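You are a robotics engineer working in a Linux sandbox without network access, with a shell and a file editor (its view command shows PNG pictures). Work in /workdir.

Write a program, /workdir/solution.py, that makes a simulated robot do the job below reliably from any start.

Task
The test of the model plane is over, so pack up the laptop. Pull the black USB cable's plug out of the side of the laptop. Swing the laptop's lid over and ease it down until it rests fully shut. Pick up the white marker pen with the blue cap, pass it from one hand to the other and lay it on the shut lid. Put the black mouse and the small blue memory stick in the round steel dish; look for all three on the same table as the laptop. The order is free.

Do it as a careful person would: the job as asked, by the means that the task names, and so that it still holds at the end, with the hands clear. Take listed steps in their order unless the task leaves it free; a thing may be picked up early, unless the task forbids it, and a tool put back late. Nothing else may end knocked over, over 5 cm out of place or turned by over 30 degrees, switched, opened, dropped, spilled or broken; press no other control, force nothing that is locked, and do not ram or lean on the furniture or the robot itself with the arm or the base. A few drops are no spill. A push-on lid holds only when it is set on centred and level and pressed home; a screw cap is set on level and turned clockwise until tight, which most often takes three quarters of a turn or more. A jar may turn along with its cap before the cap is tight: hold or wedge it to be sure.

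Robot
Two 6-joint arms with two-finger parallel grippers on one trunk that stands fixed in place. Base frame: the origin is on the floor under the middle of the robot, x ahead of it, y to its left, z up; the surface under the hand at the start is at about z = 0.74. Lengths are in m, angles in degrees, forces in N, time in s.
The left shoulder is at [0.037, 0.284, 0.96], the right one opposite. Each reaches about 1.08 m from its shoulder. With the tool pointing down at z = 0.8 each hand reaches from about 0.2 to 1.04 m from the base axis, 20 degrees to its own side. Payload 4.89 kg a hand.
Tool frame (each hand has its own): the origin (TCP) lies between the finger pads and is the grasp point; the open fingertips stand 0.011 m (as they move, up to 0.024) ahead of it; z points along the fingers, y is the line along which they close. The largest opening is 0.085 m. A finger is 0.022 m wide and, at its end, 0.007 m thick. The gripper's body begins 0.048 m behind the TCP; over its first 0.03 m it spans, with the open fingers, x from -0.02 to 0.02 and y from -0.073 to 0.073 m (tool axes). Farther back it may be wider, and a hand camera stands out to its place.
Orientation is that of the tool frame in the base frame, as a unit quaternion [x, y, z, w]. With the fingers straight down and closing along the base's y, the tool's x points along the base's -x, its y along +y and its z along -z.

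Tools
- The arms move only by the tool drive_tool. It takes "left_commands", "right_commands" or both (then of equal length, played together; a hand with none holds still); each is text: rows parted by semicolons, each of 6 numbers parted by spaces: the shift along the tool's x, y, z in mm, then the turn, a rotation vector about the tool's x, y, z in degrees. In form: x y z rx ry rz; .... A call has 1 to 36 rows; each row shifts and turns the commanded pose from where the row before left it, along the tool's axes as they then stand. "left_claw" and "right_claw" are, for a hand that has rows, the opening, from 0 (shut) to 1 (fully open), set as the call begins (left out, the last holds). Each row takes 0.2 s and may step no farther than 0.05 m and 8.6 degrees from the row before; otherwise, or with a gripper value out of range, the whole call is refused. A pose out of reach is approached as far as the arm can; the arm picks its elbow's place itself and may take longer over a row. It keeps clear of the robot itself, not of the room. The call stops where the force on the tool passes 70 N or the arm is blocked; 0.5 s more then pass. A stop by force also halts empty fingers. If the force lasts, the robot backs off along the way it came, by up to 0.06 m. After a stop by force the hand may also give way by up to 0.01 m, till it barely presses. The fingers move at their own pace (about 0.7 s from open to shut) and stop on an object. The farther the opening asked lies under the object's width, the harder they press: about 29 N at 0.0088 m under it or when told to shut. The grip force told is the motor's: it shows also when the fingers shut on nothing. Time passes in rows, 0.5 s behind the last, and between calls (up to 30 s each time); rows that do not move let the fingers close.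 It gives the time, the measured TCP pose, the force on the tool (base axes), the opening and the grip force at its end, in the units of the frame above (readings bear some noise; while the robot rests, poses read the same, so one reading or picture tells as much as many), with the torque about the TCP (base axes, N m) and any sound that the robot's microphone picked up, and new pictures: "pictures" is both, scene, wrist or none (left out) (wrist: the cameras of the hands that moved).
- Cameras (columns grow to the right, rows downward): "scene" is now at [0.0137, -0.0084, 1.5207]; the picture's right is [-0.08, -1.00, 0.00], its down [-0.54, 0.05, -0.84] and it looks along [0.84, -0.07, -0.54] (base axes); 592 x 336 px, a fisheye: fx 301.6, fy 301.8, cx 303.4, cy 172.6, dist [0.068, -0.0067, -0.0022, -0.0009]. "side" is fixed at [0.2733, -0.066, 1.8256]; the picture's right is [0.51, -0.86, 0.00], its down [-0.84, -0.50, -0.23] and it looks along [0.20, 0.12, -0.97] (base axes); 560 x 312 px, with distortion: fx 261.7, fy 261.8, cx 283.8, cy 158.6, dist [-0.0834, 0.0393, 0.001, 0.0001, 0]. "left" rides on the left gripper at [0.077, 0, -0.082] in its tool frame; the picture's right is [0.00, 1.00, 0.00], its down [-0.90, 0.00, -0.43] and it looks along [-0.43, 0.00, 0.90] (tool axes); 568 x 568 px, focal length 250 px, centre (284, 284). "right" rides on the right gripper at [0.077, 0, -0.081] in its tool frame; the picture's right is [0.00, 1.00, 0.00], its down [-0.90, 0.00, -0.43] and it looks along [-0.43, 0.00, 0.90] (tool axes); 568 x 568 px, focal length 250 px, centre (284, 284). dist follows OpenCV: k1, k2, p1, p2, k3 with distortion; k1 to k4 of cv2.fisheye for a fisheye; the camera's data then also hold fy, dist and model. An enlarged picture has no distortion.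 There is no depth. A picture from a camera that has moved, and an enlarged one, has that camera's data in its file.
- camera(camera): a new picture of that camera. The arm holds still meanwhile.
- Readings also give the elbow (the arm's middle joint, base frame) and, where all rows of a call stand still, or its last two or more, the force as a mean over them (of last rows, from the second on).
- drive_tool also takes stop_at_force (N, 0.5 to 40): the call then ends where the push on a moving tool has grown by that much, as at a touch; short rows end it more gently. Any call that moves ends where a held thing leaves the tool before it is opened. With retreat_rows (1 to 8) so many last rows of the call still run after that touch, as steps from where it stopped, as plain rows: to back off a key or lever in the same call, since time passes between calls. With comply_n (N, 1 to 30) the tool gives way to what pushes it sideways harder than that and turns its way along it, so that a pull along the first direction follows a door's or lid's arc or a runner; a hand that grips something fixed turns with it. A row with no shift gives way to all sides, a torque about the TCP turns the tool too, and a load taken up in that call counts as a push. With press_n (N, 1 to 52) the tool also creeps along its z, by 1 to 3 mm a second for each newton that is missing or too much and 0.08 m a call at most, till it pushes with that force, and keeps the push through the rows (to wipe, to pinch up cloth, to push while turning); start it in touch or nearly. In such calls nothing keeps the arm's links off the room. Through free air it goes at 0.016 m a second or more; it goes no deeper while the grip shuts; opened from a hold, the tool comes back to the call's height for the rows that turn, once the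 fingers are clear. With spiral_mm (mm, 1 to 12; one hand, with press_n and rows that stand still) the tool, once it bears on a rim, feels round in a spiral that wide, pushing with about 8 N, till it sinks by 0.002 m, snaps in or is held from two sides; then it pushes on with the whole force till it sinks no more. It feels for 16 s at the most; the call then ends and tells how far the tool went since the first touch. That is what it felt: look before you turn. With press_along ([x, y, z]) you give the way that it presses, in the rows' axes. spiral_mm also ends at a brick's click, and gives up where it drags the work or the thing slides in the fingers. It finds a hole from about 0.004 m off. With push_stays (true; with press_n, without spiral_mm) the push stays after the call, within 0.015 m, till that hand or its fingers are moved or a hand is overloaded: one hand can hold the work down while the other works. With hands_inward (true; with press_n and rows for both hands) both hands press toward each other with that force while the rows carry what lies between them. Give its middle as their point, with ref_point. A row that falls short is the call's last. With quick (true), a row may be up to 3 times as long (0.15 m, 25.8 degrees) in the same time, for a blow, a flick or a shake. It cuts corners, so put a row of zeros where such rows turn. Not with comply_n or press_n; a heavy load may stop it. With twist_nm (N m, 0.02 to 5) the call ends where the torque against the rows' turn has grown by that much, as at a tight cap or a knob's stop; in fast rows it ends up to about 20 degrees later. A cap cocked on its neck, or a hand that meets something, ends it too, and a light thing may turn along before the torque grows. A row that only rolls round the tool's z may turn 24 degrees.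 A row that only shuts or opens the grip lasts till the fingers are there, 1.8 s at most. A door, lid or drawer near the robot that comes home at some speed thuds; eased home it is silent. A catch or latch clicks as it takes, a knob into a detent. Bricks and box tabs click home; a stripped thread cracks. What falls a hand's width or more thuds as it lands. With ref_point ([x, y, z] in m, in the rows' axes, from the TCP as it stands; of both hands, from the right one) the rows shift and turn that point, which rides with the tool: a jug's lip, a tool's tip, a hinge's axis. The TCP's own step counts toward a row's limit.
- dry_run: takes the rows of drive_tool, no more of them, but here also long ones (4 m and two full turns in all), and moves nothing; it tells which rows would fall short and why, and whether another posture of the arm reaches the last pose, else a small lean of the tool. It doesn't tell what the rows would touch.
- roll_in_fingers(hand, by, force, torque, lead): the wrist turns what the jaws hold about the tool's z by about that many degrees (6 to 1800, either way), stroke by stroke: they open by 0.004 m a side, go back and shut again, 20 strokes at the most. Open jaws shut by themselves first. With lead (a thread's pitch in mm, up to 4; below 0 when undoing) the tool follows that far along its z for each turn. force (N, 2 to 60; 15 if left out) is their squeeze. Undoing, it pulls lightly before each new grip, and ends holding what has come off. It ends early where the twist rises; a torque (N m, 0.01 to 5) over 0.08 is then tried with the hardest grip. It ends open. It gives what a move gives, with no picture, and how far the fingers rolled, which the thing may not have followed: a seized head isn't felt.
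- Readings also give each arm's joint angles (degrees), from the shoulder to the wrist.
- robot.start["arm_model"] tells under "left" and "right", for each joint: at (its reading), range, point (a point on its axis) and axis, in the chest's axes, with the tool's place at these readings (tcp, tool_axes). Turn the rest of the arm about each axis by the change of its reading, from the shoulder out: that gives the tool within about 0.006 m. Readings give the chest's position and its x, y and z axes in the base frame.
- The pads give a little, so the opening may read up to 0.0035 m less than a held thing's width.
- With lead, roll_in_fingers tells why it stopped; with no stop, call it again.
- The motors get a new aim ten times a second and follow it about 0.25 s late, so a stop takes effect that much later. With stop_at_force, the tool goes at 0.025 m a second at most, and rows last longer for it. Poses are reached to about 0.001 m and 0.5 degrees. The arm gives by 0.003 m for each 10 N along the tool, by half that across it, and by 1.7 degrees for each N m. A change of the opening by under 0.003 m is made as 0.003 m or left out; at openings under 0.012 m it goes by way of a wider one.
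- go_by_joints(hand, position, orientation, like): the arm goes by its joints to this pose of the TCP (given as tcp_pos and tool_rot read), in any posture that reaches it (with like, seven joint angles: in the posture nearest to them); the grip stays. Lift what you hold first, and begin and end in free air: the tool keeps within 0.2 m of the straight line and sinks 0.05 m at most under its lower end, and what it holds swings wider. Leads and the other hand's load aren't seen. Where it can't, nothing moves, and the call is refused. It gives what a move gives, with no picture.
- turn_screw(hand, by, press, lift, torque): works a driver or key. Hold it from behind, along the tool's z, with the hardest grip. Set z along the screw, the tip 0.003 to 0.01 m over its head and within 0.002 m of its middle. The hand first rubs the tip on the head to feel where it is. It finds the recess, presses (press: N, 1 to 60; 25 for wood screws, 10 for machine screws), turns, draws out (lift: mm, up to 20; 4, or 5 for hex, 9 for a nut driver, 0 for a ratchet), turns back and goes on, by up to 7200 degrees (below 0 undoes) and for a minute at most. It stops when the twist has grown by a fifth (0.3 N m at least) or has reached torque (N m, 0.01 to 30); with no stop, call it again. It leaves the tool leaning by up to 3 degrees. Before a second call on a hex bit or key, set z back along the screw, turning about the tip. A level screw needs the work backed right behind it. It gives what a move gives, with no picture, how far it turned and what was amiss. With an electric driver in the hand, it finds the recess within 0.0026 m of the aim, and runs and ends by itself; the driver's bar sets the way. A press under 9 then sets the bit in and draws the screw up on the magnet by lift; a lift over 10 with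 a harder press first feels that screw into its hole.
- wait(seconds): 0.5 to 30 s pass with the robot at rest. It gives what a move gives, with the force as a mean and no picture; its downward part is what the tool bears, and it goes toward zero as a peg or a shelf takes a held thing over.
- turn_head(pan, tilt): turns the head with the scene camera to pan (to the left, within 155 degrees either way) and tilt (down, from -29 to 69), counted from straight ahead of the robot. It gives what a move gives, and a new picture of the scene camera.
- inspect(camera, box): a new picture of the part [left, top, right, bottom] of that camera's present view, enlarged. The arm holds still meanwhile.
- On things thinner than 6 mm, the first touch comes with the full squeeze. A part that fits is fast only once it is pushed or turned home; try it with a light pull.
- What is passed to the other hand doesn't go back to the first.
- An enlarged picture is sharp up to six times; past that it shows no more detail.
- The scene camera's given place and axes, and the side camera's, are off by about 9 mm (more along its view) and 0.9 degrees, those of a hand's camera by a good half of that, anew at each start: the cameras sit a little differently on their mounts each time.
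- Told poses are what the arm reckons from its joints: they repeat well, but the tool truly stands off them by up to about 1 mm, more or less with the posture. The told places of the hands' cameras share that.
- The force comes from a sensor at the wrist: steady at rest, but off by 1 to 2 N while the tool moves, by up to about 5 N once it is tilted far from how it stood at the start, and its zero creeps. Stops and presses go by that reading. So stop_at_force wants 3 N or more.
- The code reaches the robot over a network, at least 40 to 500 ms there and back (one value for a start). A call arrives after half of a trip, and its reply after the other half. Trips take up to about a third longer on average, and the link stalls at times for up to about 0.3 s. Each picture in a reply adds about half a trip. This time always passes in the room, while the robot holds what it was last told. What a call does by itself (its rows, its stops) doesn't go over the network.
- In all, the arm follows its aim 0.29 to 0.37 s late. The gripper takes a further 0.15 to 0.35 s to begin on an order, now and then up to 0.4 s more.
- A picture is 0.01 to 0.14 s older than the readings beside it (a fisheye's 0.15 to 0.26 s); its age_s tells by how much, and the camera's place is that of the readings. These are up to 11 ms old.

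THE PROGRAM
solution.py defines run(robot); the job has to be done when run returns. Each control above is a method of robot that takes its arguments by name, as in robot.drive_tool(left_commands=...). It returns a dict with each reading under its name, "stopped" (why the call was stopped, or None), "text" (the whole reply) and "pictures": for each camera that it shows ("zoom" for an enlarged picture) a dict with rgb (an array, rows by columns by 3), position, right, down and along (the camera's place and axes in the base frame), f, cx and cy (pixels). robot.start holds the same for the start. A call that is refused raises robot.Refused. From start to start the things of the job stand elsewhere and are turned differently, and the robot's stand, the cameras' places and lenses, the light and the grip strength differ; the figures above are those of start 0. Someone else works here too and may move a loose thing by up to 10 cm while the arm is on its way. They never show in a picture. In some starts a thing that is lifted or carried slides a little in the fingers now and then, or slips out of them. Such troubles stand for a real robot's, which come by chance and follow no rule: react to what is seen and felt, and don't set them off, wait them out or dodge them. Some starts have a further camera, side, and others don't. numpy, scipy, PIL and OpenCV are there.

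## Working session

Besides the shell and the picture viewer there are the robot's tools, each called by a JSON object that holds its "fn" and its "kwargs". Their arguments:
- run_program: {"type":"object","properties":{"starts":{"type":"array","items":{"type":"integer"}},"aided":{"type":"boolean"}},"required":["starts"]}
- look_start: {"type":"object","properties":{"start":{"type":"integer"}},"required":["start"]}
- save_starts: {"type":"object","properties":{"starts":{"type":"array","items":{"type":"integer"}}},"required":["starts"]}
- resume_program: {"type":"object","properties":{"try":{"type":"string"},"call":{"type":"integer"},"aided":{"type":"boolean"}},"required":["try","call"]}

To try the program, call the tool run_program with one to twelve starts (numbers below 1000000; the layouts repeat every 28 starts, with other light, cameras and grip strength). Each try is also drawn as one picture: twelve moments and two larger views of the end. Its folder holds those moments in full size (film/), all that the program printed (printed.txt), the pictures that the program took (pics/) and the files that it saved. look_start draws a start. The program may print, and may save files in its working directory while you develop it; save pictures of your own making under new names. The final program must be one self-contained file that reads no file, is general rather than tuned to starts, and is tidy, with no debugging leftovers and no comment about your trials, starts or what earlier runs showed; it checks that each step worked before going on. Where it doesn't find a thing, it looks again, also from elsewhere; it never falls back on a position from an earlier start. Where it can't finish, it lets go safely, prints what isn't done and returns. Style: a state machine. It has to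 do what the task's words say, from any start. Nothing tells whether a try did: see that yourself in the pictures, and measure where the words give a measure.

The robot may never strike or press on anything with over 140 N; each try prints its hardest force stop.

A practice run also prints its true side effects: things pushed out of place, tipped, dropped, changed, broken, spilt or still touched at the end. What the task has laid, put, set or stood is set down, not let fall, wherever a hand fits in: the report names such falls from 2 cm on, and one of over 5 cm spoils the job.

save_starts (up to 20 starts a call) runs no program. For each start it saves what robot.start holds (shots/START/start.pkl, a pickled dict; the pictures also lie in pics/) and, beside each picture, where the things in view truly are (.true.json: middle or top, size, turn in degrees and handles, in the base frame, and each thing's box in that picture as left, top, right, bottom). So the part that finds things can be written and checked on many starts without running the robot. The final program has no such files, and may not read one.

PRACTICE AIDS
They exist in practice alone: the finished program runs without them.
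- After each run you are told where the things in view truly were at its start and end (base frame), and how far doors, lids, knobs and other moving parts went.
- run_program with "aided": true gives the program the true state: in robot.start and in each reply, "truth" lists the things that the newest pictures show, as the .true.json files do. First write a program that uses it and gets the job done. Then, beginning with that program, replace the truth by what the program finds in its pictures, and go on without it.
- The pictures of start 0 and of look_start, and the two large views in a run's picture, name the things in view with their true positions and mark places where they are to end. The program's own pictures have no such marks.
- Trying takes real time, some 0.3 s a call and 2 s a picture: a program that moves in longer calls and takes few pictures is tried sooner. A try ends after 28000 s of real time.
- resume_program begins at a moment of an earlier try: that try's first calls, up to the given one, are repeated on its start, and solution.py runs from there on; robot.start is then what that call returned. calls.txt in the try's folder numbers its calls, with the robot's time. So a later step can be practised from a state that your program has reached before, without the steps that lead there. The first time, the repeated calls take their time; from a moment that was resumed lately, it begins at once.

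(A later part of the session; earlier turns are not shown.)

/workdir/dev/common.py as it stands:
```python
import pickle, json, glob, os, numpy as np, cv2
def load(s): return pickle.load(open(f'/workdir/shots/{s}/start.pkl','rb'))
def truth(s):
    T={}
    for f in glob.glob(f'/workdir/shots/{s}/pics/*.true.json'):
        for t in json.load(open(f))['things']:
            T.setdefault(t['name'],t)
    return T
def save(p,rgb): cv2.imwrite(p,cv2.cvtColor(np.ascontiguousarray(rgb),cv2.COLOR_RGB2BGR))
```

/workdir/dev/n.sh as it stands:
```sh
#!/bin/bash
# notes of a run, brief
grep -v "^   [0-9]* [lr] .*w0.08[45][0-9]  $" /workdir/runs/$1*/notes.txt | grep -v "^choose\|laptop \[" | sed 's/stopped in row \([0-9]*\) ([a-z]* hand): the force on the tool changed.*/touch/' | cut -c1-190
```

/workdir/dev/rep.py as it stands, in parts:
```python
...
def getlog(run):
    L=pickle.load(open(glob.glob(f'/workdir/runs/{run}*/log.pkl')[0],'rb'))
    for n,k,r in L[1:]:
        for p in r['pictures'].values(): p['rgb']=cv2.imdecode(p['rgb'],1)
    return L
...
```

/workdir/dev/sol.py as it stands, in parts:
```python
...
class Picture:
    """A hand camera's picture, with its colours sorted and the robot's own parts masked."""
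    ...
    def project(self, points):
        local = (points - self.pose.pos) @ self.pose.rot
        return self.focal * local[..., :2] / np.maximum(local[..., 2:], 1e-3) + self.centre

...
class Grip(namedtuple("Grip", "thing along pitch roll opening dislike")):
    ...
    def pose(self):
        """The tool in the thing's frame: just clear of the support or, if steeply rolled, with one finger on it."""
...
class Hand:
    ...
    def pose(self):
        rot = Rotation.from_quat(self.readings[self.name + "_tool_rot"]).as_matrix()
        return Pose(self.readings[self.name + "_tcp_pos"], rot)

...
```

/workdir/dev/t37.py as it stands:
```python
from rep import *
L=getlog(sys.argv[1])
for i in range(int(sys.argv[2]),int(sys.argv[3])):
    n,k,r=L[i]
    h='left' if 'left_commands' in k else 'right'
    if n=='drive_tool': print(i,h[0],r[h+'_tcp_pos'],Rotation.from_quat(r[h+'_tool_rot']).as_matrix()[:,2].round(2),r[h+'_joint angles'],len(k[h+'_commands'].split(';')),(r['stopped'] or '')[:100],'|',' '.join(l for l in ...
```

{"fn": "run_program", "kwargs": {"starts": [212,213,214,215,217,218,219]}}

```text
start 212: the program ran to its end; ended at 1161 s after 599 calls; force stops 0; side effects: mouse tipped; picture: runs/025_start212/film.png
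truly, at the start (base frame, m): large data plug middle [0.513, -0.067, 0.748], turned 0.0 degrees; laptop lid middle [0.587, 0.103, 0.859], turned to 108.0 degrees (shut 0.0, open 130.0); marker pen middle [0.374, 0.302, 0.749], turned 176.0 degrees; laptop middle [0.445, 0.103, 0.747], turned 90.0 degrees; wireless mouse middle [0.386, -0.191, 0.758], turned 69.0 degrees; dish top [0.86, -0.065, 0.754], turned 90.0 degrees; usb stick middle [0.35, -0.29, 0.744], turned 90.0 degrees; steel parts dish middle [0.86, -0.065, 0.761], turned 90.0 degrees; small data plug middle [0.562, -0.229, 0.754], turned -159.0 degrees; servo power plug middle [0.552, -0.128, 0.748], turned -93.0 degrees; usb data cable middle [0.495, -0.166, 0.746]; servo power cable middle [0.471, -0.172, 0.746]; cross servo horn middle [0.549, -0.182, 0.742], turned 130.0 degrees; right mouse button middle [0.404, -0.172, 0.764], slid to -0.0 (shut 0.0, open 0.001); cross servo horn middle [0.52, -0.208, 0.742], turned 112.0 degrees; white jumper wire middle [0.497, -0.15, 0.741]
truly, at the end (base frame, m): large data plug middle [0.513, -0.067, 0.748], turned 0.0 degrees; laptop lid middle [0.445, 0.103, 0.76], turned to -0.0 degrees (shut 0.0, open 130.0); marker pen middle [0.374, 0.302, 0.749], turned 176.0 degrees; laptop middle [0.445, 0.103, 0.747], turned 90.0 degrees; wireless mouse middle [0.687, -0.068, 0.764], turned -47.0 degrees; dish top [0.86, -0.065, 0.754], turned 90.0 degrees; usb stick middle [0.88, -0.096, 0.758], turned 40.0 degrees; steel parts dish middle [0.86, -0.065, 0.761], turned 90.0 degrees; hot glue gun plug middle [0.372, 0.65, 0.818], turned 90.0 degrees; rudder middle [0.665, -0.541, 0.834], turned to 0.0 degrees (shut 0.0, open 30.0); soldering station plug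 middle [0.372, 0.4, 0.818], turned 90.0 degrees; soldering iron middle [0.565, 0.52, 0.785], turned -180.0 degrees; hot glue gun cord middle [0.444, 0.634, 0.748]; glue gun switch middle [0.548, 0.674, 0.767], slid to 0.0 (shut 0.0, open 0.007); left elevator middle [0.583, -0.571, 0.76], turned to -0.0 degrees (shut 0.0, open 30.0); soldering iron stand middle [0.54, 0.52, 0.77], turned 90.0 degrees
truly, parts that move: laptop lid turns from 0 (shut) to 130 (open) degrees: 108 at the start, -0 to 108 on the way, -0 at the end; right mouse button slides from 0 (shut) to 1 (open) mm: -0 at the start, -0 to -0 on the way, -0 at the end; rudder turns from 0 (shut) to 30 (open) degrees: 0 at the start, 0 to 0 on the way, 0 at the end; left elevator turns from 0 (shut) to 30 (open) degrees: -0 at the start, -0 to -0 on the way, -0 at the end; left aileron turns from 0 (shut) to 30 (open) degrees: -0 at the start, -0 to -0 on the way, -0 at the end; two key slides from 0 (shut) to 1 (open) mm: -0 at the start, -0 to -0 on the way, -0 at the end; one key slides from 0 (shut) to 1 (open) mm: -0 at the start, -0 to -0 on the way, -0 at the end; three key slides from 0 (shut) to 1 (open) mm: -0 at the start, -0 to -0 on the way, -0 at the end
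LIFT: TEST drop of memory stick at 0.13 roll 0
STOW: TEST drop of memory stick at 0.38 roll -25
LIFT: the mouse slipped out of the right hand
STOW: TEST drop of mouse at 0.84 roll 0
SURVEY: a closer look shows no mouse
SURVEY: a closer look shows no mouse
SURVEY: a closer look shows no mouse
SURVEY: a closer look shows no mouse
SURVEY: a closer look shows no mouse
SURVEY: a closer look shows no mouse
SURVEY: a closer look shows no mouse
Not done: put the mouse in the dish.

start 213: the program ran to its end; ended at 1211 s after 522 calls; force stops 0; side effects: none; picture: runs/025_start213/film.png
truly, at the start (base frame, m): large data plug middle [0.663, -0.067, 0.748], turned 0.0 degrees; laptop lid middle [0.737, 0.103, 0.859], turned to 108.0 degrees (shut 0.0, open 130.0); marker pen middle [0.57, 0.3, 0.749], turned -180.0 degrees; laptop middle [0.595, 0.103, 0.747], turned 90.0 degrees; wireless mouse middle [0.536, -0.191, 0.758], turned 69.0 degrees; dish top [1.025, -0.052, 0.754], turned -179.0 degrees; usb stick middle [0.5, -0.29, 0.744], turned 90.0 degrees; steel parts dish middle [1.025, -0.052, 0.761], turned -179.0 degrees; soldering station plug middle [0.522, 0.4, 0.818], turned 90.0 degrees; soldering station middle [0.685, 0.4, 0.786], turned 90.0 degrees; ctrl key middle [0.585, 0.235, 0.756], slid to -0.0 (shut 0.0, open 0.001); shift key middle [0.606, 0.225, 0.756], slid to -0.0 (shut 0.0, open 0.001); fn key middle [0.585, 0.215, 0.756], slid to -0.0 (shut 0.0, open 0.001); caps key middle [0.625, 0.23, 0.756], slid to -0.0 (shut 0.0, open 0.001); left mouse button middle [0.535, -0.165, 0.764], slid to -0.0 (shut 0.0, open 0.001); right mouse button middle [0.554, -0.172, 0.764], slid to -0.0 (shut 0.0, open 0.001)
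truly, at the end (base frame, m): large data plug middle [0.663, -0.067, 0.748], turned 0.0 degrees; laptop lid middle [0.595, 0.103, 0.76], turned to -0.0 degrees (shut 0.0, open 130.0); marker pen middle [0.57, 0.3, 0.749], turned -180.0 degrees; laptop middle [0.595, 0.103, 0.747], turned 90.0 degrees; wireless mouse middle [0.876, -0.046, 0.758], turned 19.0 degrees; dish top [1.025, -0.052, 0.754], turned -179.0 degrees; usb stick middle [1.042, -0.086, 0.763], turned -143.0 degrees; steel parts dish middle [1.025, -0.052, 0.761], turned -179.0 degrees; soldering station plug middle [0.522, 0.4, 0.818], turned 90.0 degrees; long cross-head screwdriver middle [0.499, -0.433, 0.748], turned 98.0 degrees; short flat screwdriver middle [0.512, -0.441, 0.747], turned 98.0 degrees; short cross-head screwdriver middle [0.522, -0.435, 0.747], turned 98.0 degrees; hot glue gun cord middle [0.594, 0.634, 0.748]; narrow flat screwdriver middle [0.532, -0.426, 0.748], turned 98.0 degrees; wide flat screwdriver middle [0.544, -0.424, 0.748], turned 98.0 degrees; screwdriver case middle [0.519, -0.424, 0.747], turned 98.0 degrees
truly, parts that move: laptop lid turns from 0 (shut) to 130 (open) degrees: 108 at the start, -0 to 108 on the way, -0 at the end; ctrl key slides from 0 (shut) to 1 (open) mm: -0 at the start, -0 to -0 on the way, -0 at the end; shift key slides from 0 (shut) to 1 (open) mm: -0 at the start, -0 to -0 on the way, -0 at the end; fn key slides from 0 (shut) to 1 (open) mm: -0 at the start, -0 to -0 on the way, -0 at the end; caps key slides from 0 (shut) to 1 (open) mm: -0 at the start, -0 to -0 on the way, -0 at the end; left mouse button slides from 0 (shut) to 1 (open) mm: -0 at the start, -0 to -0 on the way, -0 at the end; right mouse button slides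 from 0 (shut) to 1 (open) mm: -0 at the start, -0 to -0 on the way, -0 at the end; tab key slides from 0 (shut) to 1 (open) mm: -0 at the start, -0 to -0 on the way, -0 at the end
LIFT: TEST drop of memory stick at 0.48 roll 0
STOW: TEST drop of memory stick at 0.61 roll -25
LIFT: TEST drop of mouse at 0.25 roll 0
STOW: TEST drop of mouse at 0.74 roll 0
STOW: the thing met something on its way down
GRASP: the right hand met something on its way in
STOW: the thing met something on its way down
STOW: the thing met something on its way down
Not done: put the mouse in the dish.

start 214: the program ran to its end; ended at 1199 s after 602 calls; force stops 0; side effects: none; picture: runs/025_start214/film.png
truly, at the start (base frame, m): large data plug middle [0.613, -0.067, 0.748], turned 0.0 degrees; laptop lid middle [0.687, 0.103, 0.859], turned to 108.0 degrees (shut 0.0, open 130.0); marker pen middle [0.475, 0.316, 0.749], turned 4.0 degrees; laptop middle [0.545, 0.103, 0.747], turned 90.0 degrees; wireless mouse middle [0.486, -0.191, 0.758], turned 69.0 degrees; dish top [1.005, -0.045, 0.754], turned 89.0 degrees; usb stick middle [0.45, -0.29, 0.744], turned 90.0 degrees; steel parts dish middle [1.005, -0.045, 0.761], turned 89.0 degrees; soldering station plug middle [0.472, 0.4, 0.818], turned 90.0 degrees; right mouse button middle [0.504, -0.172, 0.764], slid to -0.0 (shut 0.0, open 0.001); left mouse button middle [0.485, -0.165, 0.764], slid to -0.0 (shut 0.0, open 0.001); mouse wheel middle [0.496, -0.166, 0.761], turned to -0.0 degrees (shut 0.0, open 360.0); soldering station middle [0.635, 0.4, 0.786], turned 90.0 degrees; servo power cable middle [0.571, -0.172, 0.746]; usb data cable middle [0.595, -0.166, 0.746]
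truly, at the end (base frame, m): large data plug middle [0.613, -0.067, 0.748], turned 0.0 degrees; laptop lid middle [0.545, 0.104, 0.76], turned to -0.0 degrees (shut 0.0, open 130.0); marker pen middle [0.475, 0.316, 0.749], turned 4.0 degrees; laptop middle [0.545, 0.104, 0.747], turned 90.0 degrees; wireless mouse middle [0.854, -0.044, 0.758], turned 17.0 degrees; dish top [1.005, -0.045, 0.754], turned 89.0 degrees; usb stick middle [1.023, -0.076, 0.758], turned -142.0 degrees; steel parts dish middle [1.005, -0.045, 0.761], turned 89.0 degrees; hot glue gun plug middle [0.472, 0.65, 0.818], turned 90.0 degrees; soldering station plug middle [0.472, 0.4, 0.818], turned 90.0 degrees; hot glue gun cord middle [0.544, 0.634, 0.748]; short flat screwdriver middle [0.462, -0.441, 0.747], turned 98.0 degrees; long cross-head screwdriver middle [0.449, -0.433, 0.748], turned 98.0 degrees; short cross-head screwdriver middle [0.472, -0.435, 0.747], turned 98.0 degrees; narrow flat screwdriver middle [0.482, -0.426, 0.748], turned 98.0 degrees; wide flat screwdriver middle [0.494, -0.424, 0.748], turned 98.0 degrees
truly, parts that move: laptop lid turns from 0 (shut) to 130 (open) degrees: 108 at the start, -0 to 108 on the way, -0 at the end; right mouse button slides from 0 (shut) to 1 (open) mm: -0 at the start, -0 to -0 on the way, -0 at the end; left mouse button slides from 0 (shut) to 1 (open) mm: -0 at the start, -0 to -0 on the way, -0 at the end; mouse wheel turns from 0 (shut) to 360 (open) degrees: -0 at the start, -2.7 to 2.5 on the way, 2.5 at the end; left aileron turns from 0 (shut) to 30 (open) degrees: -0 at the start, -0 to -0 on the way, -0 at the end; screwdriver case lid turns from 0 (shut) to 180 (open) degrees: 180 at the start, 180 to 180 on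 the way, 180 at the end; multimeter dial turns from -60 (shut) to 60 (open) degrees: -60 at the start, -60 to -60 on the way, -60 at the end; seven key slides from 0 (shut) to 1 (open) mm: -0 at the start, -0 to -0 on the way, -0 at the end
GRASP: the memory stick no longer lies where it was
LIFT: TEST drop of memory stick at 0.52 roll -25
STOW: TEST drop of memory stick at 0.76 roll -25
LIFT: TEST drop of mouse at 0.65 roll 0
STOW: TEST drop of mouse at 0.73 roll 0
STOW: the thing met something on its way down
STOW: the thing met something on its way down
STOW: the thing met something on its way down
STOW: the thing met something on its way down
STOW: the thing met something on its way down
Not done: put the mouse in the dish.

start 215: the program ran to its end; ended at 1286 s after 630 calls; force stops 0; side effects: mouse tipped; usb stick on the floor; picture: runs/025_start215/film.png
truly, at the start (base frame, m): large data plug middle [0.533, -0.081, 0.748], turned -9.0 degrees; laptop lid middle [0.632, 0.076, 0.859], turned to 108.1 degrees (shut 0.0, open 130.0); marker pen middle [0.52, 0.3, 0.749], turned -180.0 degrees; laptop middle [0.492, 0.098, 0.747], turned 81.0 degrees; wireless mouse middle [0.486, -0.191, 0.758], turned 69.0 degrees; dish top [0.96, -0.065, 0.754], turned 90.0 degrees; usb stick middle [0.45, -0.29, 0.744], turned 90.0 degrees; steel parts dish middle [0.96, -0.065, 0.761], turned 90.0 degrees; soldering station plug middle [0.472, 0.4, 0.818], turned 90.0 degrees; soldering station middle [0.635, 0.4, 0.786], turned 90.0 degrees; caps key middle [0.541, 0.218, 0.756], slid to -0.0 (shut 0.0, open 0.001); tab key middle [0.561, 0.218, 0.756], slid to -0.0 (shut 0.0, open 0.001); ctrl key middle [0.503, 0.23, 0.756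], slid to -0.0 (shut 0.0, open 0.001); esc key middle [0.58, 0.22, 0.756], slid to -0.0 (shut 0.0, open 0.001); shift key middle [0.522, 0.216, 0.756], slid to -0.0 (shut 0.0, open 0.001); one key middle [0.577, 0.201, 0.756], slid to -0.0 (shut 0.0, open 0.001)
truly, at the end (base frame, m): large data plug middle [0.533, -0.081, 0.748], turned -9.0 degrees; laptop lid middle [0.492, 0.098, 0.76], turned to -0.0 degrees (shut 0.0, open 130.0); marker pen middle [0.52, 0.3, 0.749], turned -180.0 degrees; laptop middle [0.492, 0.098, 0.747], turned 81.0 degrees; wireless mouse middle [0.972, -0.085, 0.779], turned 40.0 degrees; dish top [0.96, -0.065, 0.754], turned 90.0 degrees; usb stick middle [0.399, 0.063, 0.004], turned 168.0 degrees; steel parts dish middle [0.96, -0.065, 0.761], turned 90.0 degrees; hot glue gun plug middle [0.472, 0.65, 0.818], turned 90.0 degrees; soldering station plug middle [0.472, 0.4, 0.818], turned 90.0 degrees; hot glue gun cord middle [0.544, 0.634, 0.748]; short flat screwdriver middle [0.462, -0.441, 0.747], turned 98.0 degrees; long cross-head screwdriver middle [0.449, -0.433, 0.748], turned 98.0 degrees; short cross-head screwdriver middle [0.472, -0.435, 0.747], turned 98.0 degrees; narrow flat screwdriver middle [0.482, -0.426, 0.748], turned 98.0 degrees; wide flat screwdriver middle [0.494, -0.424, 0.748], turned 98.0 degrees
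truly, parts that move: laptop lid turns from 0 (shut) to 130 (open) degrees: 108.1 at the start, -0 to 108.1 on the way, -0 at the end; caps key slides from 0 (shut) to 1 (open) mm: -0 at the start, -0 to -0 on the way, -0 at the end; tab key slides from 0 (shut) to 1 (open) mm: -0 at the start, -0 to -0 on the way, -0 at the end; ctrl key slides from 0 (shut) to 1 (open) mm: -0 at the start, -0 to -0 on the way, -0 at the end; esc key slides from 0 (shut) to 1 (open) mm: -0 at the start, -0 to -0 on the way, -0 at the end; shift key slides from 0 (shut) to 1 (open) mm: -0 at the start, -0 to -0 on the way, -0 at the end; one key slides from 0 (shut) to 1 (open) mm: -0 at the start, -0 to -0 on the way, -0 at the end; left aileron turns from 0 (shut) to 30 (open) degrees: -0 at the start, -0 to -0 on the way, -0 at the end
LIFT: TEST drop of memory stick at 0.41 roll 0
NUDGE: the right hand fell short of its goal
GRASP: the right hand fell short of its goal
NUDGE: the right hand fell short of its goal
GRASP: the right hand fell short of its goal
NUDGE: the right hand fell short of its goal
GRASP: the right hand fell short of its goal
NUDGE: the right hand fell short of its goal
GRASP: the right hand fell short of its goal
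LIFT: TEST drop of mouse at 0.27 roll 0
STOW: TEST drop of mouse at 0.28 roll 0
Not done: put the memory stick in the dish.

start 217: the program ran to its end; ended at 1443 s after 685 calls; force stops 0; side effects: mouse tipped; wireless mouse was let fall 4 cm into its place; picture: runs/025_start217/film.png
truly, at the start (base frame, m): large data plug middle [0.572, -0.027, 0.749], turned -7.0 degrees; laptop lid middle [0.665, 0.134, 0.859], turned to 108.1 degrees (shut 0.0, open 130.0); marker pen middle [0.47, 0.35, 0.749], turned -180.0 degrees; laptop middle [0.524, 0.15, 0.747], turned 83.0 degrees; wireless mouse middle [0.436, -0.141, 0.758], turned 69.0 degrees; dish top [0.946, -0.009, 0.754], turned -74.0 degrees; usb stick middle [0.4, -0.24, 0.744], turned 90.0 degrees; steel parts dish middle [0.946, -0.009, 0.761], turned -74.0 degrees; soldering station middle [0.585, 0.45, 0.786], turned 90.0 degrees; soldering station plug middle [0.422, 0.45, 0.818], turned 90.0 degrees; esc key middle [0.607, 0.275, 0.756], slid to -0.0 (shut 0.0, open 0.001); tab key middle [0.588, 0.273, 0.756], slid to -0.0 (shut 0.0, open 0.001); caps key middle [0.568, 0.272, 0.756], slid to -0.0 (shut 0.0, open 0.001); one key middle [0.605, 0.256, 0.756], slid to -0.0 (shut 0.0, open 0.001); shift key middle [0.549, 0.269, 0.756], slid to -0.0 (shut 0.0, open 0.001); letter q key middle [0.585, 0.249, 0.756], slid to -0.0 (shut 0.0, open 0.001)
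truly, at the end (base frame, m): large data plug middle [0.572, -0.027, 0.749], turned -7.0 degrees; laptop lid middle [0.524, 0.15, 0.76], turned to -0.0 degrees (shut 0.0, open 130.0); marker pen middle [0.47, 0.35, 0.749], turned -180.0 degrees; laptop middle [0.524, 0.15, 0.747], turned 83.0 degrees; wireless mouse middle [0.618, 0.116, 0.786], turned 88.0 degrees; dish top [0.946, -0.009, 0.754], turned -74.0 degrees; usb stick middle [0.967, -0.039, 0.758], turned 41.0 degrees; steel parts dish middle [0.946, -0.009, 0.761], turned -74.0 degrees; hot glue gun plug middle [0.422, 0.7, 0.818], turned 90.0 degrees; soldering station plug middle [0.422, 0.45, 0.818], turned 90.0 degrees; soldering station middle [0.585, 0.45, 0.786], turned 90.0 degrees; soldering iron middle [0.615, 0.57, 0.785], turned -180.0 degrees; hot glue gun cord middle [0.494, 0.684, 0.748]; soldering station cord middle [0.469, 0.445, 0.752]; soldering iron stand middle [0.59, 0.57, 0.77], turned 90.0 degrees; rudder middle [0.715, -0.491, 0.834], turned to 0.0 degrees (shut 0.0, open 30.0)
truly, parts that move: laptop lid turns from 0 (shut) to 130 (open) degrees: 108.1 at the start, -0 to 108.1 on the way, -0 at the end; esc key slides from 0 (shut) to 1 (open) mm: -0 at the start, -0 to -0 on the way, -0 at the end; tab key slides from 0 (shut) to 1 (open) mm: -0 at the start, -0 to -0 on the way, -0 at the end; caps key slides from 0 (shut) to 1 (open) mm: -0 at the start, -0 to -0 on the way, -0 at the end; one key slides from 0 (shut) to 1 (open) mm: -0 at the start, -0 to -0 on the way, -0 at the end; shift key slides from 0 (shut) to 1 (open) mm: -0 at the start, -0 to -0 on the way, -0 at the end; letter q key slides from 0 (shut) to 1 (open) mm: -0 at the start, -0 to -0 on the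 way, -0 at the end; rudder turns from 0 (shut) to 30 (open) degrees: 0 at the start, 0 to 0 on the way, 0 at the end
LIFT: TEST drop of memory stick at 0.53 roll 0
STOW: TEST drop of memory stick at 0.70 roll 0
LIFT: TEST drop of mouse at 0.65 roll 0
STOW: TEST drop of mouse at 0.29 roll 0
SURVEY: a closer look shows no mouse
GRASP: the mouse no longer lies where it was
GRASP: the mouse no longer lies where it was
SURVEY: a closer look shows no mouse
GRASP: the mouse no longer lies where it was
GRASP: the mouse no longer lies where it was
Not done: put the mouse in the dish.

start 218: the program ran to its end; ended at 623 s after 289 calls; force stops 0; side effects: none; picture: runs/025_start218/film.png
truly, at the start (base frame, m): large data plug middle [0.468, -0.078, 0.748], turned 1.0 degrees; laptop lid middle [0.538, 0.094, 0.859], turned to 108.1 degrees (shut 0.0, open 130.0); marker pen middle [0.42, 0.3, 0.749], turned -180.0 degrees; laptop middle [0.396, 0.091, 0.747], turned 91.0 degrees; wireless mouse middle [0.386, -0.191, 0.758], turned 69.0 degrees; dish top [0.917, -0.051, 0.754], turned 10.0 degrees; usb stick middle [0.35, -0.29, 0.744], turned 90.0 degrees; steel parts dish middle [0.917, -0.051, 0.761], turned 10.0 degrees; three key middle [0.462, 0.17, 0.756], slid to -0.0 (shut 0.0, open 0.001); two key middle [0.462, 0.188, 0.756], slid to -0.0 (shut 0.0, open 0.001); four key middle [0.463, 0.151, 0.756], slid to -0.0 (shut 0.0, open 0.001); one key middle [0.462, 0.207, 0.756], slid to -0.0 (shut 0.0, open 0.001); five key middle [0.463, 0.132, 0.756], slid to -0.0 (shut 0.0, open 0.001); esc key middle [0.461, 0.226, 0.756], slid to -0.0 (shut 0.0, open 0.001); letter w key middle [0.443, 0.179, 0.756], slid to -0.0 (shut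 0.0, open 0.001); letter e key middle [0.444, 0.16, 0.756], slid to -0.0 (shut 0.0, open 0.001)
truly, at the end (base frame, m): large data plug middle [0.468, -0.078, 0.748], turned 1.0 degrees; laptop lid middle [0.396, 0.091, 0.76], turned to -0.0 degrees (shut 0.0, open 130.0); marker pen middle [0.42, 0.3, 0.749], turned -180.0 degrees; laptop middle [0.396, 0.091, 0.747], turned 91.0 degrees; wireless mouse middle [0.902, -0.04, 0.772], turned 39.0 degrees; dish top [0.917, -0.051, 0.754], turned 10.0 degrees; usb stick middle [0.934, -0.084, 0.758], turned 39.0 degrees; steel parts dish middle [0.917, -0.051, 0.761], turned 10.0 degrees; hot glue gun plug middle [0.372, 0.65, 0.818], turned 90.0 degrees; soldering station plug middle [0.372, 0.4, 0.818], turned 90.0 degrees; rudder middle [0.665, -0.541, 0.834], turned to 0.0 degrees (shut 0.0, open 30.0); soldering iron middle [0.565, 0.52, 0.785], turned -180.0 degrees; hot glue gun cord middle [0.444, 0.634, 0.748]; left elevator middle [0.583, -0.571, 0.76], turned to -0.0 degrees (shut 0.0, open 30.0); soldering iron stand middle [0.54, 0.52, 0.77], turned 90.0 degrees; soldering station middle [0.535, 0.4, 0.786], turned 90.0 degrees
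truly, parts that move: laptop lid turns from 0 (shut) to 130 (open) degrees: 108.1 at the start, -0 to 108.1 on the way, -0 at the end; three key slides from 0 (shut) to 1 (open) mm: -0 at the start, -0 to -0 on the way, -0 at the end; two key slides from 0 (shut) to 1 (open) mm: -0 at the start, -0 to -0 on the way, -0 at the end; four key slides from 0 (shut) to 1 (open) mm: -0 at the start, -0 to -0 on the way, -0 at the end; one key slides from 0 (shut) to 1 (open) mm: -0 at the start, -0 to -0 on the way, -0 at the end; five key slides from 0 (shut) to 1 (open) mm: -0 at the start, -0 to -0 on the way, -0 at the end; esc key slides from 0 (shut) to 1 (open) mm: -0 at the start, -0 to -0 on the way, -0 at the end; letter w key slides from 0 (shut) to 1 (open) mm: -0 at the start, -0 to -0 on the way, -0 at the end
LIFT: TEST drop of memory stick at 0.66 roll 25
STOW: TEST drop of memory stick at 0.49 roll 25
LIFT: TEST drop of mouse at 0.28 roll 0
STOW: TEST drop of mouse at 0.84 roll 0
The laptop is packed up.

start 219: the program ran to its end; ended at 364 s after 177 calls; force stops 0; side effects: usb stick was dropped, not set down; usb stick was let fall 5 cm into its place; picture: runs/025_start219/film.png
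truly, at the start (base frame, m): large data plug middle [0.611, -0.063, 0.748], turned 10.0 degrees; laptop lid middle [0.654, 0.117, 0.859], turned to 108.1 degrees (shut 0.0, open 130.0); marker pen middle [0.477, 0.308, 0.749], turned 169.0 degrees; laptop middle [0.514, 0.093, 0.747], turned 100.0 degrees; wireless mouse middle [0.486, -0.191, 0.758], turned 69.0 degrees; dish top [0.96, -0.065, 0.754], turned 90.0 degrees; usb stick middle [0.45, -0.29, 0.744], turned 90.0 degrees; steel parts dish middle [0.96, -0.065, 0.761], turned 90.0 degrees; letter s key middle [0.53, 0.178, 0.756], slid to -0.0 (shut 0.0, open 0.001); letter a key middle [0.527, 0.196, 0.756], slid to -0.0 (shut 0.0, open 0.001); letter w key middle [0.548, 0.187, 0.756], slid to -0.0 (shut 0.0, open 0.001); letter z key middle [0.509, 0.184, 0.756], slid to -0.0 (shut 0.0, open 0.001); letter q key middle [0.544, 0.205, 0.756], slid to -0.0 (shut 0.0, open 0.001); letter x key middle [0.513, 0.165, 0.756], slid to -0.0 (shut 0.0, open 0.001); letter d key middle [0.533, 0.159, 0.756], slid to -0.0 (shut 0.0, open 0.001); letter e key middle [0.551, 0.168, 0.756], slid to -0.0 (shut 0.0, open 0.001)
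truly, at the end (base frame, m): large data plug middle [0.611, -0.063, 0.748], turned 10.0 degrees; laptop lid middle [0.514, 0.093, 0.76], turned to -0.0 degrees (shut 0.0, open 130.0); marker pen middle [0.477, 0.308, 0.749], turned 169.0 degrees; laptop middle [0.514, 0.093, 0.747], turned 100.0 degrees; wireless mouse middle [0.486, -0.191, 0.758], turned 68.0 degrees; dish top [0.96, -0.065, 0.754], turned 90.0 degrees; usb stick middle [0.711, -0.035, 0.749], turned -94.0 degrees; steel parts dish middle [0.96, -0.065, 0.761], turned 90.0 degrees; power bank middle [0.734, -0.143, 0.748], turned 87.0 degrees; servo power plug middle [0.652, -0.128, 0.748], turned -93.0 degrees; blue jumper pin middle [0.637, -0.14, 0.741], turned -30.0 degrees; white jumper pin middle [0.638, -0.145, 0.741], turned -27.0 degrees; back key middle [0.602, -0.015, 0.756], slid to -0.0 (shut 0.0, open 0.001); cross servo horn middle [0.649, -0.182, 0.742], turned 130.0 degrees; del key middle [0.584, -0.023, 0.756], slid to -0.0 (shut 0.0, open 0.001); blue jumper wire middle [0.597, -0.142, 0.741]
truly, parts that move: laptop lid turns from 0 (shut) to 130 (open) degrees: 108.1 at the start, -0 to 108.1 on the way, -0 at the end; letter s key slides from 0 (shut) to 1 (open) mm: -0 at the start, -0 to -0 on the way, -0 at the end; letter a key slides from 0 (shut) to 1 (open) mm: -0 at the start, -0 to -0 on the way, -0 at the end; letter w key slides from 0 (shut) to 1 (open) mm: -0 at the start, -0 to -0 on the way, -0 at the end; letter z key slides from 0 (shut) to 1 (open) mm: -0 at the start, -0 to -0 on the way, -0 at the end; letter q key slides from 0 (shut) to 1 (open) mm: -0 at the start, -0 to -0 on the way, -0 at the end; letter x key slides from 0 (shut) to 1 (open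) mm: -0 at the start, -0 to -0 on the way, -0 at the end; letter d key slides from 0 (shut) to 1 (open) mm: -0 at the start, -0 to -0 on the way, -0 at the end
LIFT: TEST drop of memory stick at 0.40 roll 25
LIFT: the right hand fell short of its goal
STOW: TEST drop of memory stick at 0.56 roll -25
RECOVER: the right hand fell short of its goal
RECOVER: the right hand fell short of its goal
RECOVER: the right hand fell short of its goal
RECOVER: the right hand fell short of its goal
RECOVER: the right hand fell short of its goal
RECOVER: the right hand fell short of its goal
Not done: put the memory stick in the dish; put the mouse in the dish.
```

```bash
cd /workdir/dev && cat > m.sh <<'E'
#!/bin/bash
# notes from a pattern on, without the high moves
./n.sh $1 | awk "/$2/{f=1} f" | grep -v "^   [0-9]* [lr] t.*, \(0\.9[4-9]\|1\.\)[0-9]*\] F" | grep -v "close look\|^recover\|^search\|^survey" | sed 's/np.float64//' | head -${3:-40}
E
chmod +x m.sh; echo == 215; ./m.sh 025_start215 "^lift" 30; echo == 213; ./m.sh 025_start213 "drop of mouse at 0.74" 40; python3 t37.py 025_start219 160 170
```

```text
== 215
lift call 65
   66 r t128 p[0.449, -0.2967, 0.7795] F[2.2, -1.2, 0.9] w0.0179  
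   67 r t130 p[0.4609, -0.1834, 0.8096] F[1.9, -1.4, 1.3] w0.0179  
   68 r t131 p[0.4684, -0.1855, 0.8151] F[1.8, -0.9, 0.8] w0.0179  
   69 ['heard: thud']
   69 r t133 p[0.4684, -0.1855, 0.8152] F[1.7, -0.7, 1.1] w0.0299  
   70 r t134 p[0.4684, -0.1855, 0.8152] F[1.6, -0.9, 1.0] w0.0000  
  SETBACK TEST drop of memory stick at 0.41 roll 0
   71 r t135 p[0.4684, -0.1855, 0.8152] F[1.7, -0.9, 1.0] w0.0000  
   72 r t136 p[0.4684, -0.1855, 0.8152] F[1.7, -1.0, 1.0] w0.0099  
   73 r t138 p[0.4683, -0.2005, 0.8624] F[1.6, -0.9, 1.1] w0.0099  
  seen memory stick [1.0314 0.2972 0.74  ] 81 s0.73 
  seen memory stick [1.0161 0.298  0.7573] 78 s0.77 
grasp call 125
nudge call 125
  SETBACK the right hand fell short of its goal
  seen memory stick [1.0258 0.2779 0.74  ] 172 s0.74 TIPPED
  seen memory stick [1.0142 0.2966 0.7595] 79 s0.77 
grasp call 166
  SETBACK the right hand fell short of its goal
  seen memory stick [1.0283 0.2964 0.74  ] 63 s0.72 TIPPED
  seen memory stick [1.0155 0.2978 0.758 ] 79 s0.78 
grasp call 221
nudge call 221
  SETBACK the right hand fell short of its goal
  seen memory stick [1.0272 0.2788 0.74  ] -178 s0.74 
  seen memory stick [1.0159 0.298  0.7572] 78 s0.78 
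grasp call 276
  SETBACK the right hand fell short of its goal
  seen memory stick [1.0262 0.2783 0.74  ] 174 s0.73 TIPPED
== 213
  SETBACK TEST drop of mouse at 0.74 roll 0
   236 r t528 p[0.895, -0.0316, 0.8264] F[-1.2, -1.8, 0.7] w0.0000  
   237 r t530 p[0.895, -0.0316, 0.8264] F[-1.4, -1.9, 0.5] w0.0101  
   238 r t532 p[0.885, -0.0433, 0.8735] F[-1.1, -1.7, 0.6] w0.0101  
  seen mouse [ 0.8928 -0.0285  0.74  ] -160 s0.93 
  seen mouse [ 0.8932 -0.0283  0.74  ] 19 s0.94 
grasp call 266
   267 r t605 p[0.886, -0.0299, 0.843] F[-0.3, -0.6, 0.8] w0.0749  
   269 r t610 p[0.8874, -0.0296, 0.8025] F[-0.3, -1.1, 0.8] w0.0749 G 
   271 r t614 p[0.8877, -0.0299, 0.7618] F[-0.1, -0.9, 0.8] w0.0749 G 
   272 r t616 p[0.8877, -0.03, 0.7619] F[0.1, -0.9, 0.9] w0.0569  
  grip ((-0.007), 0, 0, 0.075, 0.14)
lift call 272
   273 r t618 p[0.8874, -0.0303, 0.7728] F[-0.4, -0.5, -0.7] w0.0563  
stow call 273
   274 r t623 p[0.9069, -0.0875, 0.8175] F[0.4, -0.3, -1.0] w0.0563  
   276 r t626 p[0.9068, -0.0874, 0.818] F[-0.4, -0.6, -0.4] w0.0563  
   277 r t628 p[0.9184, -0.0829, 0.8155] F[-0.4, -1.0, -0.6] w0.0563 G 
   278 r t630 p[0.9197, -0.0824, 0.8151] F[-0.4, -0.8, -0.5] w0.0563 G 
  SETBACK the thing met something on its way down
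   279 r t631 p[0.9197, -0.0824, 0.815] F[-0.6, -0.9, -0.8] w0.0563  
   280 r t636 p[0.8794, -0.0351, 0.8282] F[-0.2, -0.9, -0.2] w0.0563  
   281 r t642 p[0.8786, -0.0348, 0.7617] F[0.1, -0.5, 0.8] w0.0569 G touch
   282 r t644 p[0.8786, -0.0348, 0.7617] F[-0.1, -0.4, 0.6] w0.0664  
   283 r t646 p[0.8786, -0.0347, 0.8111] F[-0.2, -1.2, 0.0] w0.0664  
   284 r t647 p[0.8786, -0.0347, 0.8111] F[0.0, -0.9, 0.2] w0.0752  
   285 r t649 p[0.879, -0.035, 0.8611] F[-0.6, -0.8, -0.1] w0.0752  
  seen mouse [ 0.8849 -0.0329  0.74  ] 19 s0.95 
  seen mouse [ 0.8845 -0.0334  0.74  ] 19 s0.94 
grasp call 317
nudge call 317
   318 r t725 p[0.8713, -0.0378, 0.8192] F[-0.8, -0.7, 0.6] w0.0229  
   319 r t728 p[0.8714, -0.0376, 0.7965] F[-0.9, -0.6, 1.4] w0.0229 G touch
   320 r t731 p[0.8828, -0.0285, 0.7962] F[-1.5, -2.2, 6.2] w0.0232  
   321 r t733 p[0.8819, -0.0285, 0.8235] F[-0.4, -0.3, 0.4] w0.0229  
  seen mouse [ 0.8948 -0.0269  0.74  ] 19 s0.94 
  seen mouse [ 0.894  -0.0269  0.74  ] 19 s0.94 
grasp call 348
   349 r t795 p[0.8819, -0.0325, 0.8458] F[-1.3, -1.5, 0.9] w0.0749  
   351 r t800 p[0.8819, -0.0346, 0.8061] F[-1.3, -2.2, 1.6] w0.0749 G 
160 r [0.7079, -0.0904, 0.8269] [-0.52 -0.42 -0.74] [20.5, 73.4, 0.0, 18.1, 51.1, 102.5, 25.0] 1  | 
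161 r [0.7128, -0.0846, 0.85] [-0.51 -0.43 -0.75] [20.8, 80.0, 0.0, 1.1, 40.8, 102.4, 25.2] 6  | right hand out of reach, approached as far as the arm can: row 4 (row 4: joint 3 at its end (1 is at the shoulder); short by 0.009 m and 0.0 degrees)
162 r [0.7135, -0.085, 0.8522] [-0.52 -0.42 -0.75] [20.7, 79.8, 0.0, 1.1, 40.8, 102.2, 24.8] 3  | right hand out of reach, approached as far as the arm can: row 1 (row 1: joint 3 at its end (1 is at the shoulder); short by 0.006 m and 0.0 degrees)
163 r [0.7134, -0.085, 0.8523] [-0.52 -0.42 -0.75] [20.7, 79.8, 0.0, 1.1, 40.8, 102.2, 24.8] 1  | 
164 r [0.7132, -0.0851, 0.8554] [-0.51 -0.42 -0.75] [20.7, 79.5, 0.0, 1.1, 40.7, 102.2, 24.8] 5  | right hand out of reach, approached as far as the arm can: row 1 (row 1: joint 3 at its end (1 is at the shoulder); short by 0.007 m and 0.0 degrees)
165 r [0.7141, -0.0839, 0.8592] [-0.51 -0.42 -0.75] [20.7, 78.0, 0.0, 3.5, 42.1, 102.2, 24.9] 5  | right hand out of reach, approached as far as the arm can: row 1 (row 1: joint 3 at its end (1 is at the shoulder); short by 0.007 m and 0.0 degrees)
166 r [0.7138, -0.0838, 0.859] [-0.51 -0.42 -0.75] [20.7, 78.0, 0.0, 3.6, 42.1, 102.2, 24.9] 1  | 
167 r [0.7136, -0.084, 0.8621] [-0.51 -0.42 -0.75] [20.7, 78.5, 0.0, 2.2, 41.2, 102.2, 24.9] 5  | right hand out of reach, approached as far as the arm can: row 1 (row 1: joint 3 at its end (1 is at the shoulder); short by 0.007 m and 0.0 degrees)
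168 r [0.7134, -0.0842, 0.8649] [-0.51 -0.42 -0.76] [20.7, 78.8, 0.0, 1.1, 40.5, 102.2, 24.9] 5  | right hand out of reach, approached as far as the arm can: row 1 (row 1: joint 3 at its end (1 is at the shoulder); short by 0.007 m and 0.0 degrees)
169 r [0.7134, -0.0842, 0.865] [-0.51 -0.42 -0.76] [20.7, 78.8, 0.0, 1.1, 40.5, 102.2, 24.9] 1  | 
```

```bash
cd /workdir/dev && for s in "217 drop.of.mouse.at.0.29" "212 drop.of.mouse.at.0.84" "215 drop.of.mouse.at.0.28"; do set -- $s; echo == $1; ./n.sh 025_start$1 | grep -B7 -A22 "$2" | grep -v "close look\|^recover\|^search\|^survey" | grep -v "^   [0-9]* [lr] t.*, \(0\.9[4-9]\|1\.\)[0-9]*\] F" | sed 's/np.float64//'; done; ./m.sh 025_start212 "mouse slipped" 3; ./n.sh 025_start212 | grep -B5 "mouse slipped"
```

```text
== 217
   265 r t540 p[0.4716, -0.0489, 0.7876] F[1.3, 0.8, -1.6] w0.0562  
   266 r t542 p[0.5121, 0.0716, 0.8012] F[1.1, 0.6, -0.5] w0.0562  
stow call 266
   267 r t544 p[0.6032, 0.0539, 0.8258] F[0.8, 0.6, -0.5] w0.0562  
   268 r t544 p[0.5987, 0.0645, 0.8307] F[1.1, 0.6, -1.0] w0.0562  
   269 r t546 p[0.5987, 0.0644, 0.8307] F[1.1, 0.8, -0.2] w0.0684  
   270 r t548 p[0.5993, 0.0647, 0.831] F[1.0, 0.4, 0.2] w0.0000  
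  SETBACK TEST drop of mouse at 0.29 roll 0
   271 r t549 p[0.5993, 0.0647, 0.831] F[0.7, 0.2, 0.4] w0.0000  
   272 r t550 p[0.5993, 0.0647, 0.831] F[0.7, 0.5, -0.1] w0.0100  
   273 r t552 p[0.5916, 0.0512, 0.8776] F[1.1, 0.8, -0.1] w0.0100  
  seen mouse [ 0.3341 -0.303   0.7625] -93 s0.81 
  SETBACK a closer look shows no mouse
  seen mouse [ 0.3341 -0.303   0.7625] -93 s0.81 
  seen mouse [0.6178 0.1017 0.74  ] -84 s0.80 
  seen mouse [0.6058 0.1129 0.7625] 90 s0.82 
grasp call 380
   381 r t782 p[0.6057, 0.1023, 0.8667] F[0.6, 1.1, -0.3] w0.0751  
   383 r t786 p[0.6054, 0.0976, 0.8259] F[1.0, 1.4, -0.2] w0.0747 G 
  SETBACK the mouse no longer lies where it was
== 212
   228 r t444 p[0.445, 0.033, 0.8017] F[1.4, -0.1, -0.9] w0.0573  
stow call 228
   229 r t450 p[0.7835, -0.0402, 0.8204] F[-2.4, 0.5, -2.0] w0.0573  
   230 r t451 p[0.7753, -0.0486, 0.8255] F[-3.2, 0.3, -1.7] w0.0573  
   231 ['heard: click']
   231 r t453 p[0.7754, -0.0486, 0.8254] F[-3.2, 0.5, -1.1] w0.0701  
   232 r t455 p[0.7754, -0.0486, 0.8254] F[-3.2, 0.5, -1.2] w0.0000  
  SETBACK TEST drop of mouse at 0.84 roll 0
   233 r t456 p[0.7754, -0.0486, 0.8254] F[-3.0, 0.5, -1.1] w0.0000  
   234 r t457 p[0.7754, -0.0486, 0.8254] F[-3.0, 0.4, -1.2] w0.0099  
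   235 r t459 p[0.7707, -0.0638, 0.8728] F[-2.2, 1.5, -1.1] w0.0099  
  seen mouse [ 0.6808 -0.0741  0.7625] -33 s0.84 
  SETBACK a closer look shows no mouse
  seen mouse [ 0.6808 -0.0741  0.7625] -33 s0.84 
  seen mouse [ 0.6787 -0.0749  0.7625] 150 s0.84 
  SETBACK a closer look shows no mouse
  seen mouse [ 0.6787 -0.0749  0.7625] 150 s0.84 
  seen mouse [0.5752 0.3801 0.7625] 90 s0.81 
  SETBACK a closer look shows no mouse
  seen mouse [0.5752 0.3801 0.7625] 90 s0.81 
== 215
   570 r t1163 p[0.4847, -0.1544, 0.7749] F[-1.1, 1.3, -2.1] w0.0573  
   571 r t1166 p[0.4783, 0.0278, 0.8002] F[-1.2, 1.1, -1.9] w0.0573  
stow call 571
   572 r t1168 p[0.608, -0.0005, 0.8204] F[-1.7, 1.2, -0.1] w0.0573  
   573 r t1169 p[0.6164, -0.0023, 0.8254] F[-1.7, 1.3, 0.0] w0.0573  
   574 r t1171 p[0.6164, -0.0023, 0.8255] F[-1.9, 1.4, 0.5] w0.0697  
   575 r t1172 p[0.6164, -0.0023, 0.8255] F[-1.9, 1.3, 0.6] w0.0000  
  SETBACK TEST drop of mouse at 0.28 roll 0
   576 r t1173 p[0.6164, -0.0023, 0.8255] F[-1.9, 1.1, 0.7] w0.0000  
   577 r t1175 p[0.6164, -0.0023, 0.8255] F[-1.9, 1.0, 0.5] w0.0099  
   578 r t1176 p[0.6346, 0.0044, 0.8709] F[-2.1, 0.8, 0.8] w0.0099  
  seen mouse [ 0.6378 -0.0229  0.7625] 27 s0.90 
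  seen mouse [ 0.6359 -0.0176  0.7464] 33 s0.81 
grasp call 610
   611 r t1241 p[0.6267, -0.0241, 0.8515] F[3.9, -0.9, -0.3] w0.0752  
   613 r t1244 p[0.6266, -0.0234, 0.811] F[3.3, -0.9, -0.4] w0.0752 G 
   615 r t1248 p[0.6273, -0.0232, 0.7704] F[3.2, -1.1, -0.2] w0.0752 G 
   616 ['heard: click, click']
   616 r t1250 p[0.6273, -0.0233, 0.7701] F[3.4, -0.9, 0.2] w0.0347  
  grip ((0.007), -35, 0, 0.075, 0.0)
lift call 616
   617 r t1252 p[0.6272, -0.0231, 0.7814] F[3.5, -1.0, -1.5] w0.0347  
stow call 617
   618 r t1256 p[0.9558, -0.0875, 0.8211] F[3.3, -1.2, -1.2] w0.0347  
  SETBACK the mouse slipped out of the right hand
   190 r t367 p[0.4041, -0.1228, 0.8017] F[0.9, 0.2, 0.0] w0.0000  
   191 r t368 p[0.4041, -0.1228, 0.8017] F[1.0, 0.3, 0.3] w0.0099  
   187 r t363 p[0.3868, -0.191, 0.7652] F[1.5, 0.7, 0.2] w0.0573  
  grip (np.float64(-0.007), -35, 0, 0.075, 0.0)
lift call 187
   188 r t364 p[0.3862, -0.1915, 0.7772] F[1.0, 0.1, -1.9] w0.0573  
   189 r t366 p[0.4042, -0.1227, 0.8018] F[0.9, 0.3, -0.2] w0.0000  stopped in row 6 (right hand): the held thing left the tool; the commanded pose is now the measured one
  SETBACK the mouse slipped out of the right hand
```

```bash
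cd /workdir/dev && cat > t39.py <<'E'
# crops of the pictures after a call, about a point:  run call x y [count]
from rep import *
ims=[]
args=sys.argv[1:]
while args:
    run,call,x,y,n=args[:5]; args=args[5:]
    L=getlog(run); row=[]
    for i in range(int(call),len(L)):
        if L[i][0]!='camera': continue
        d=list(L[i][2]['pictures'].values())[0]; p=Picture(d,np.ones(3,np.float32),None,np.zeros((0,4)))
        c=p.project(np.array([float(x),float(y),0.76]))
        if (c<70).any() or (c>498).any() or c[1]>420 or np.linalg.norm(p.pose.pos-[float(x),float(y),0.76])>0.42: continue
        c=c.astype(int); im=np.uint8((p.rgb/255)**0.6*255)[c[1]-70:c[1]+70,c[0]-70:c[0]+70]
        row.append(cv2.resize(im,(300,300),interpolation=cv2.INTER_CUBIC))
        if len(row)==int(n): break
    while len(row)<int(n): row.append(np.zeros((300,300,3),np.uint8))
    ims.append(np.hstack(row))
save('v/a.png',np.vstack(ims))
E
python3 t39.py 025_start217 274 0.618 0.116 4 025_start212 236 0.687 -0.068 4 025_start215 579 0.636 -0.018 4
```

```text
(no output)
```

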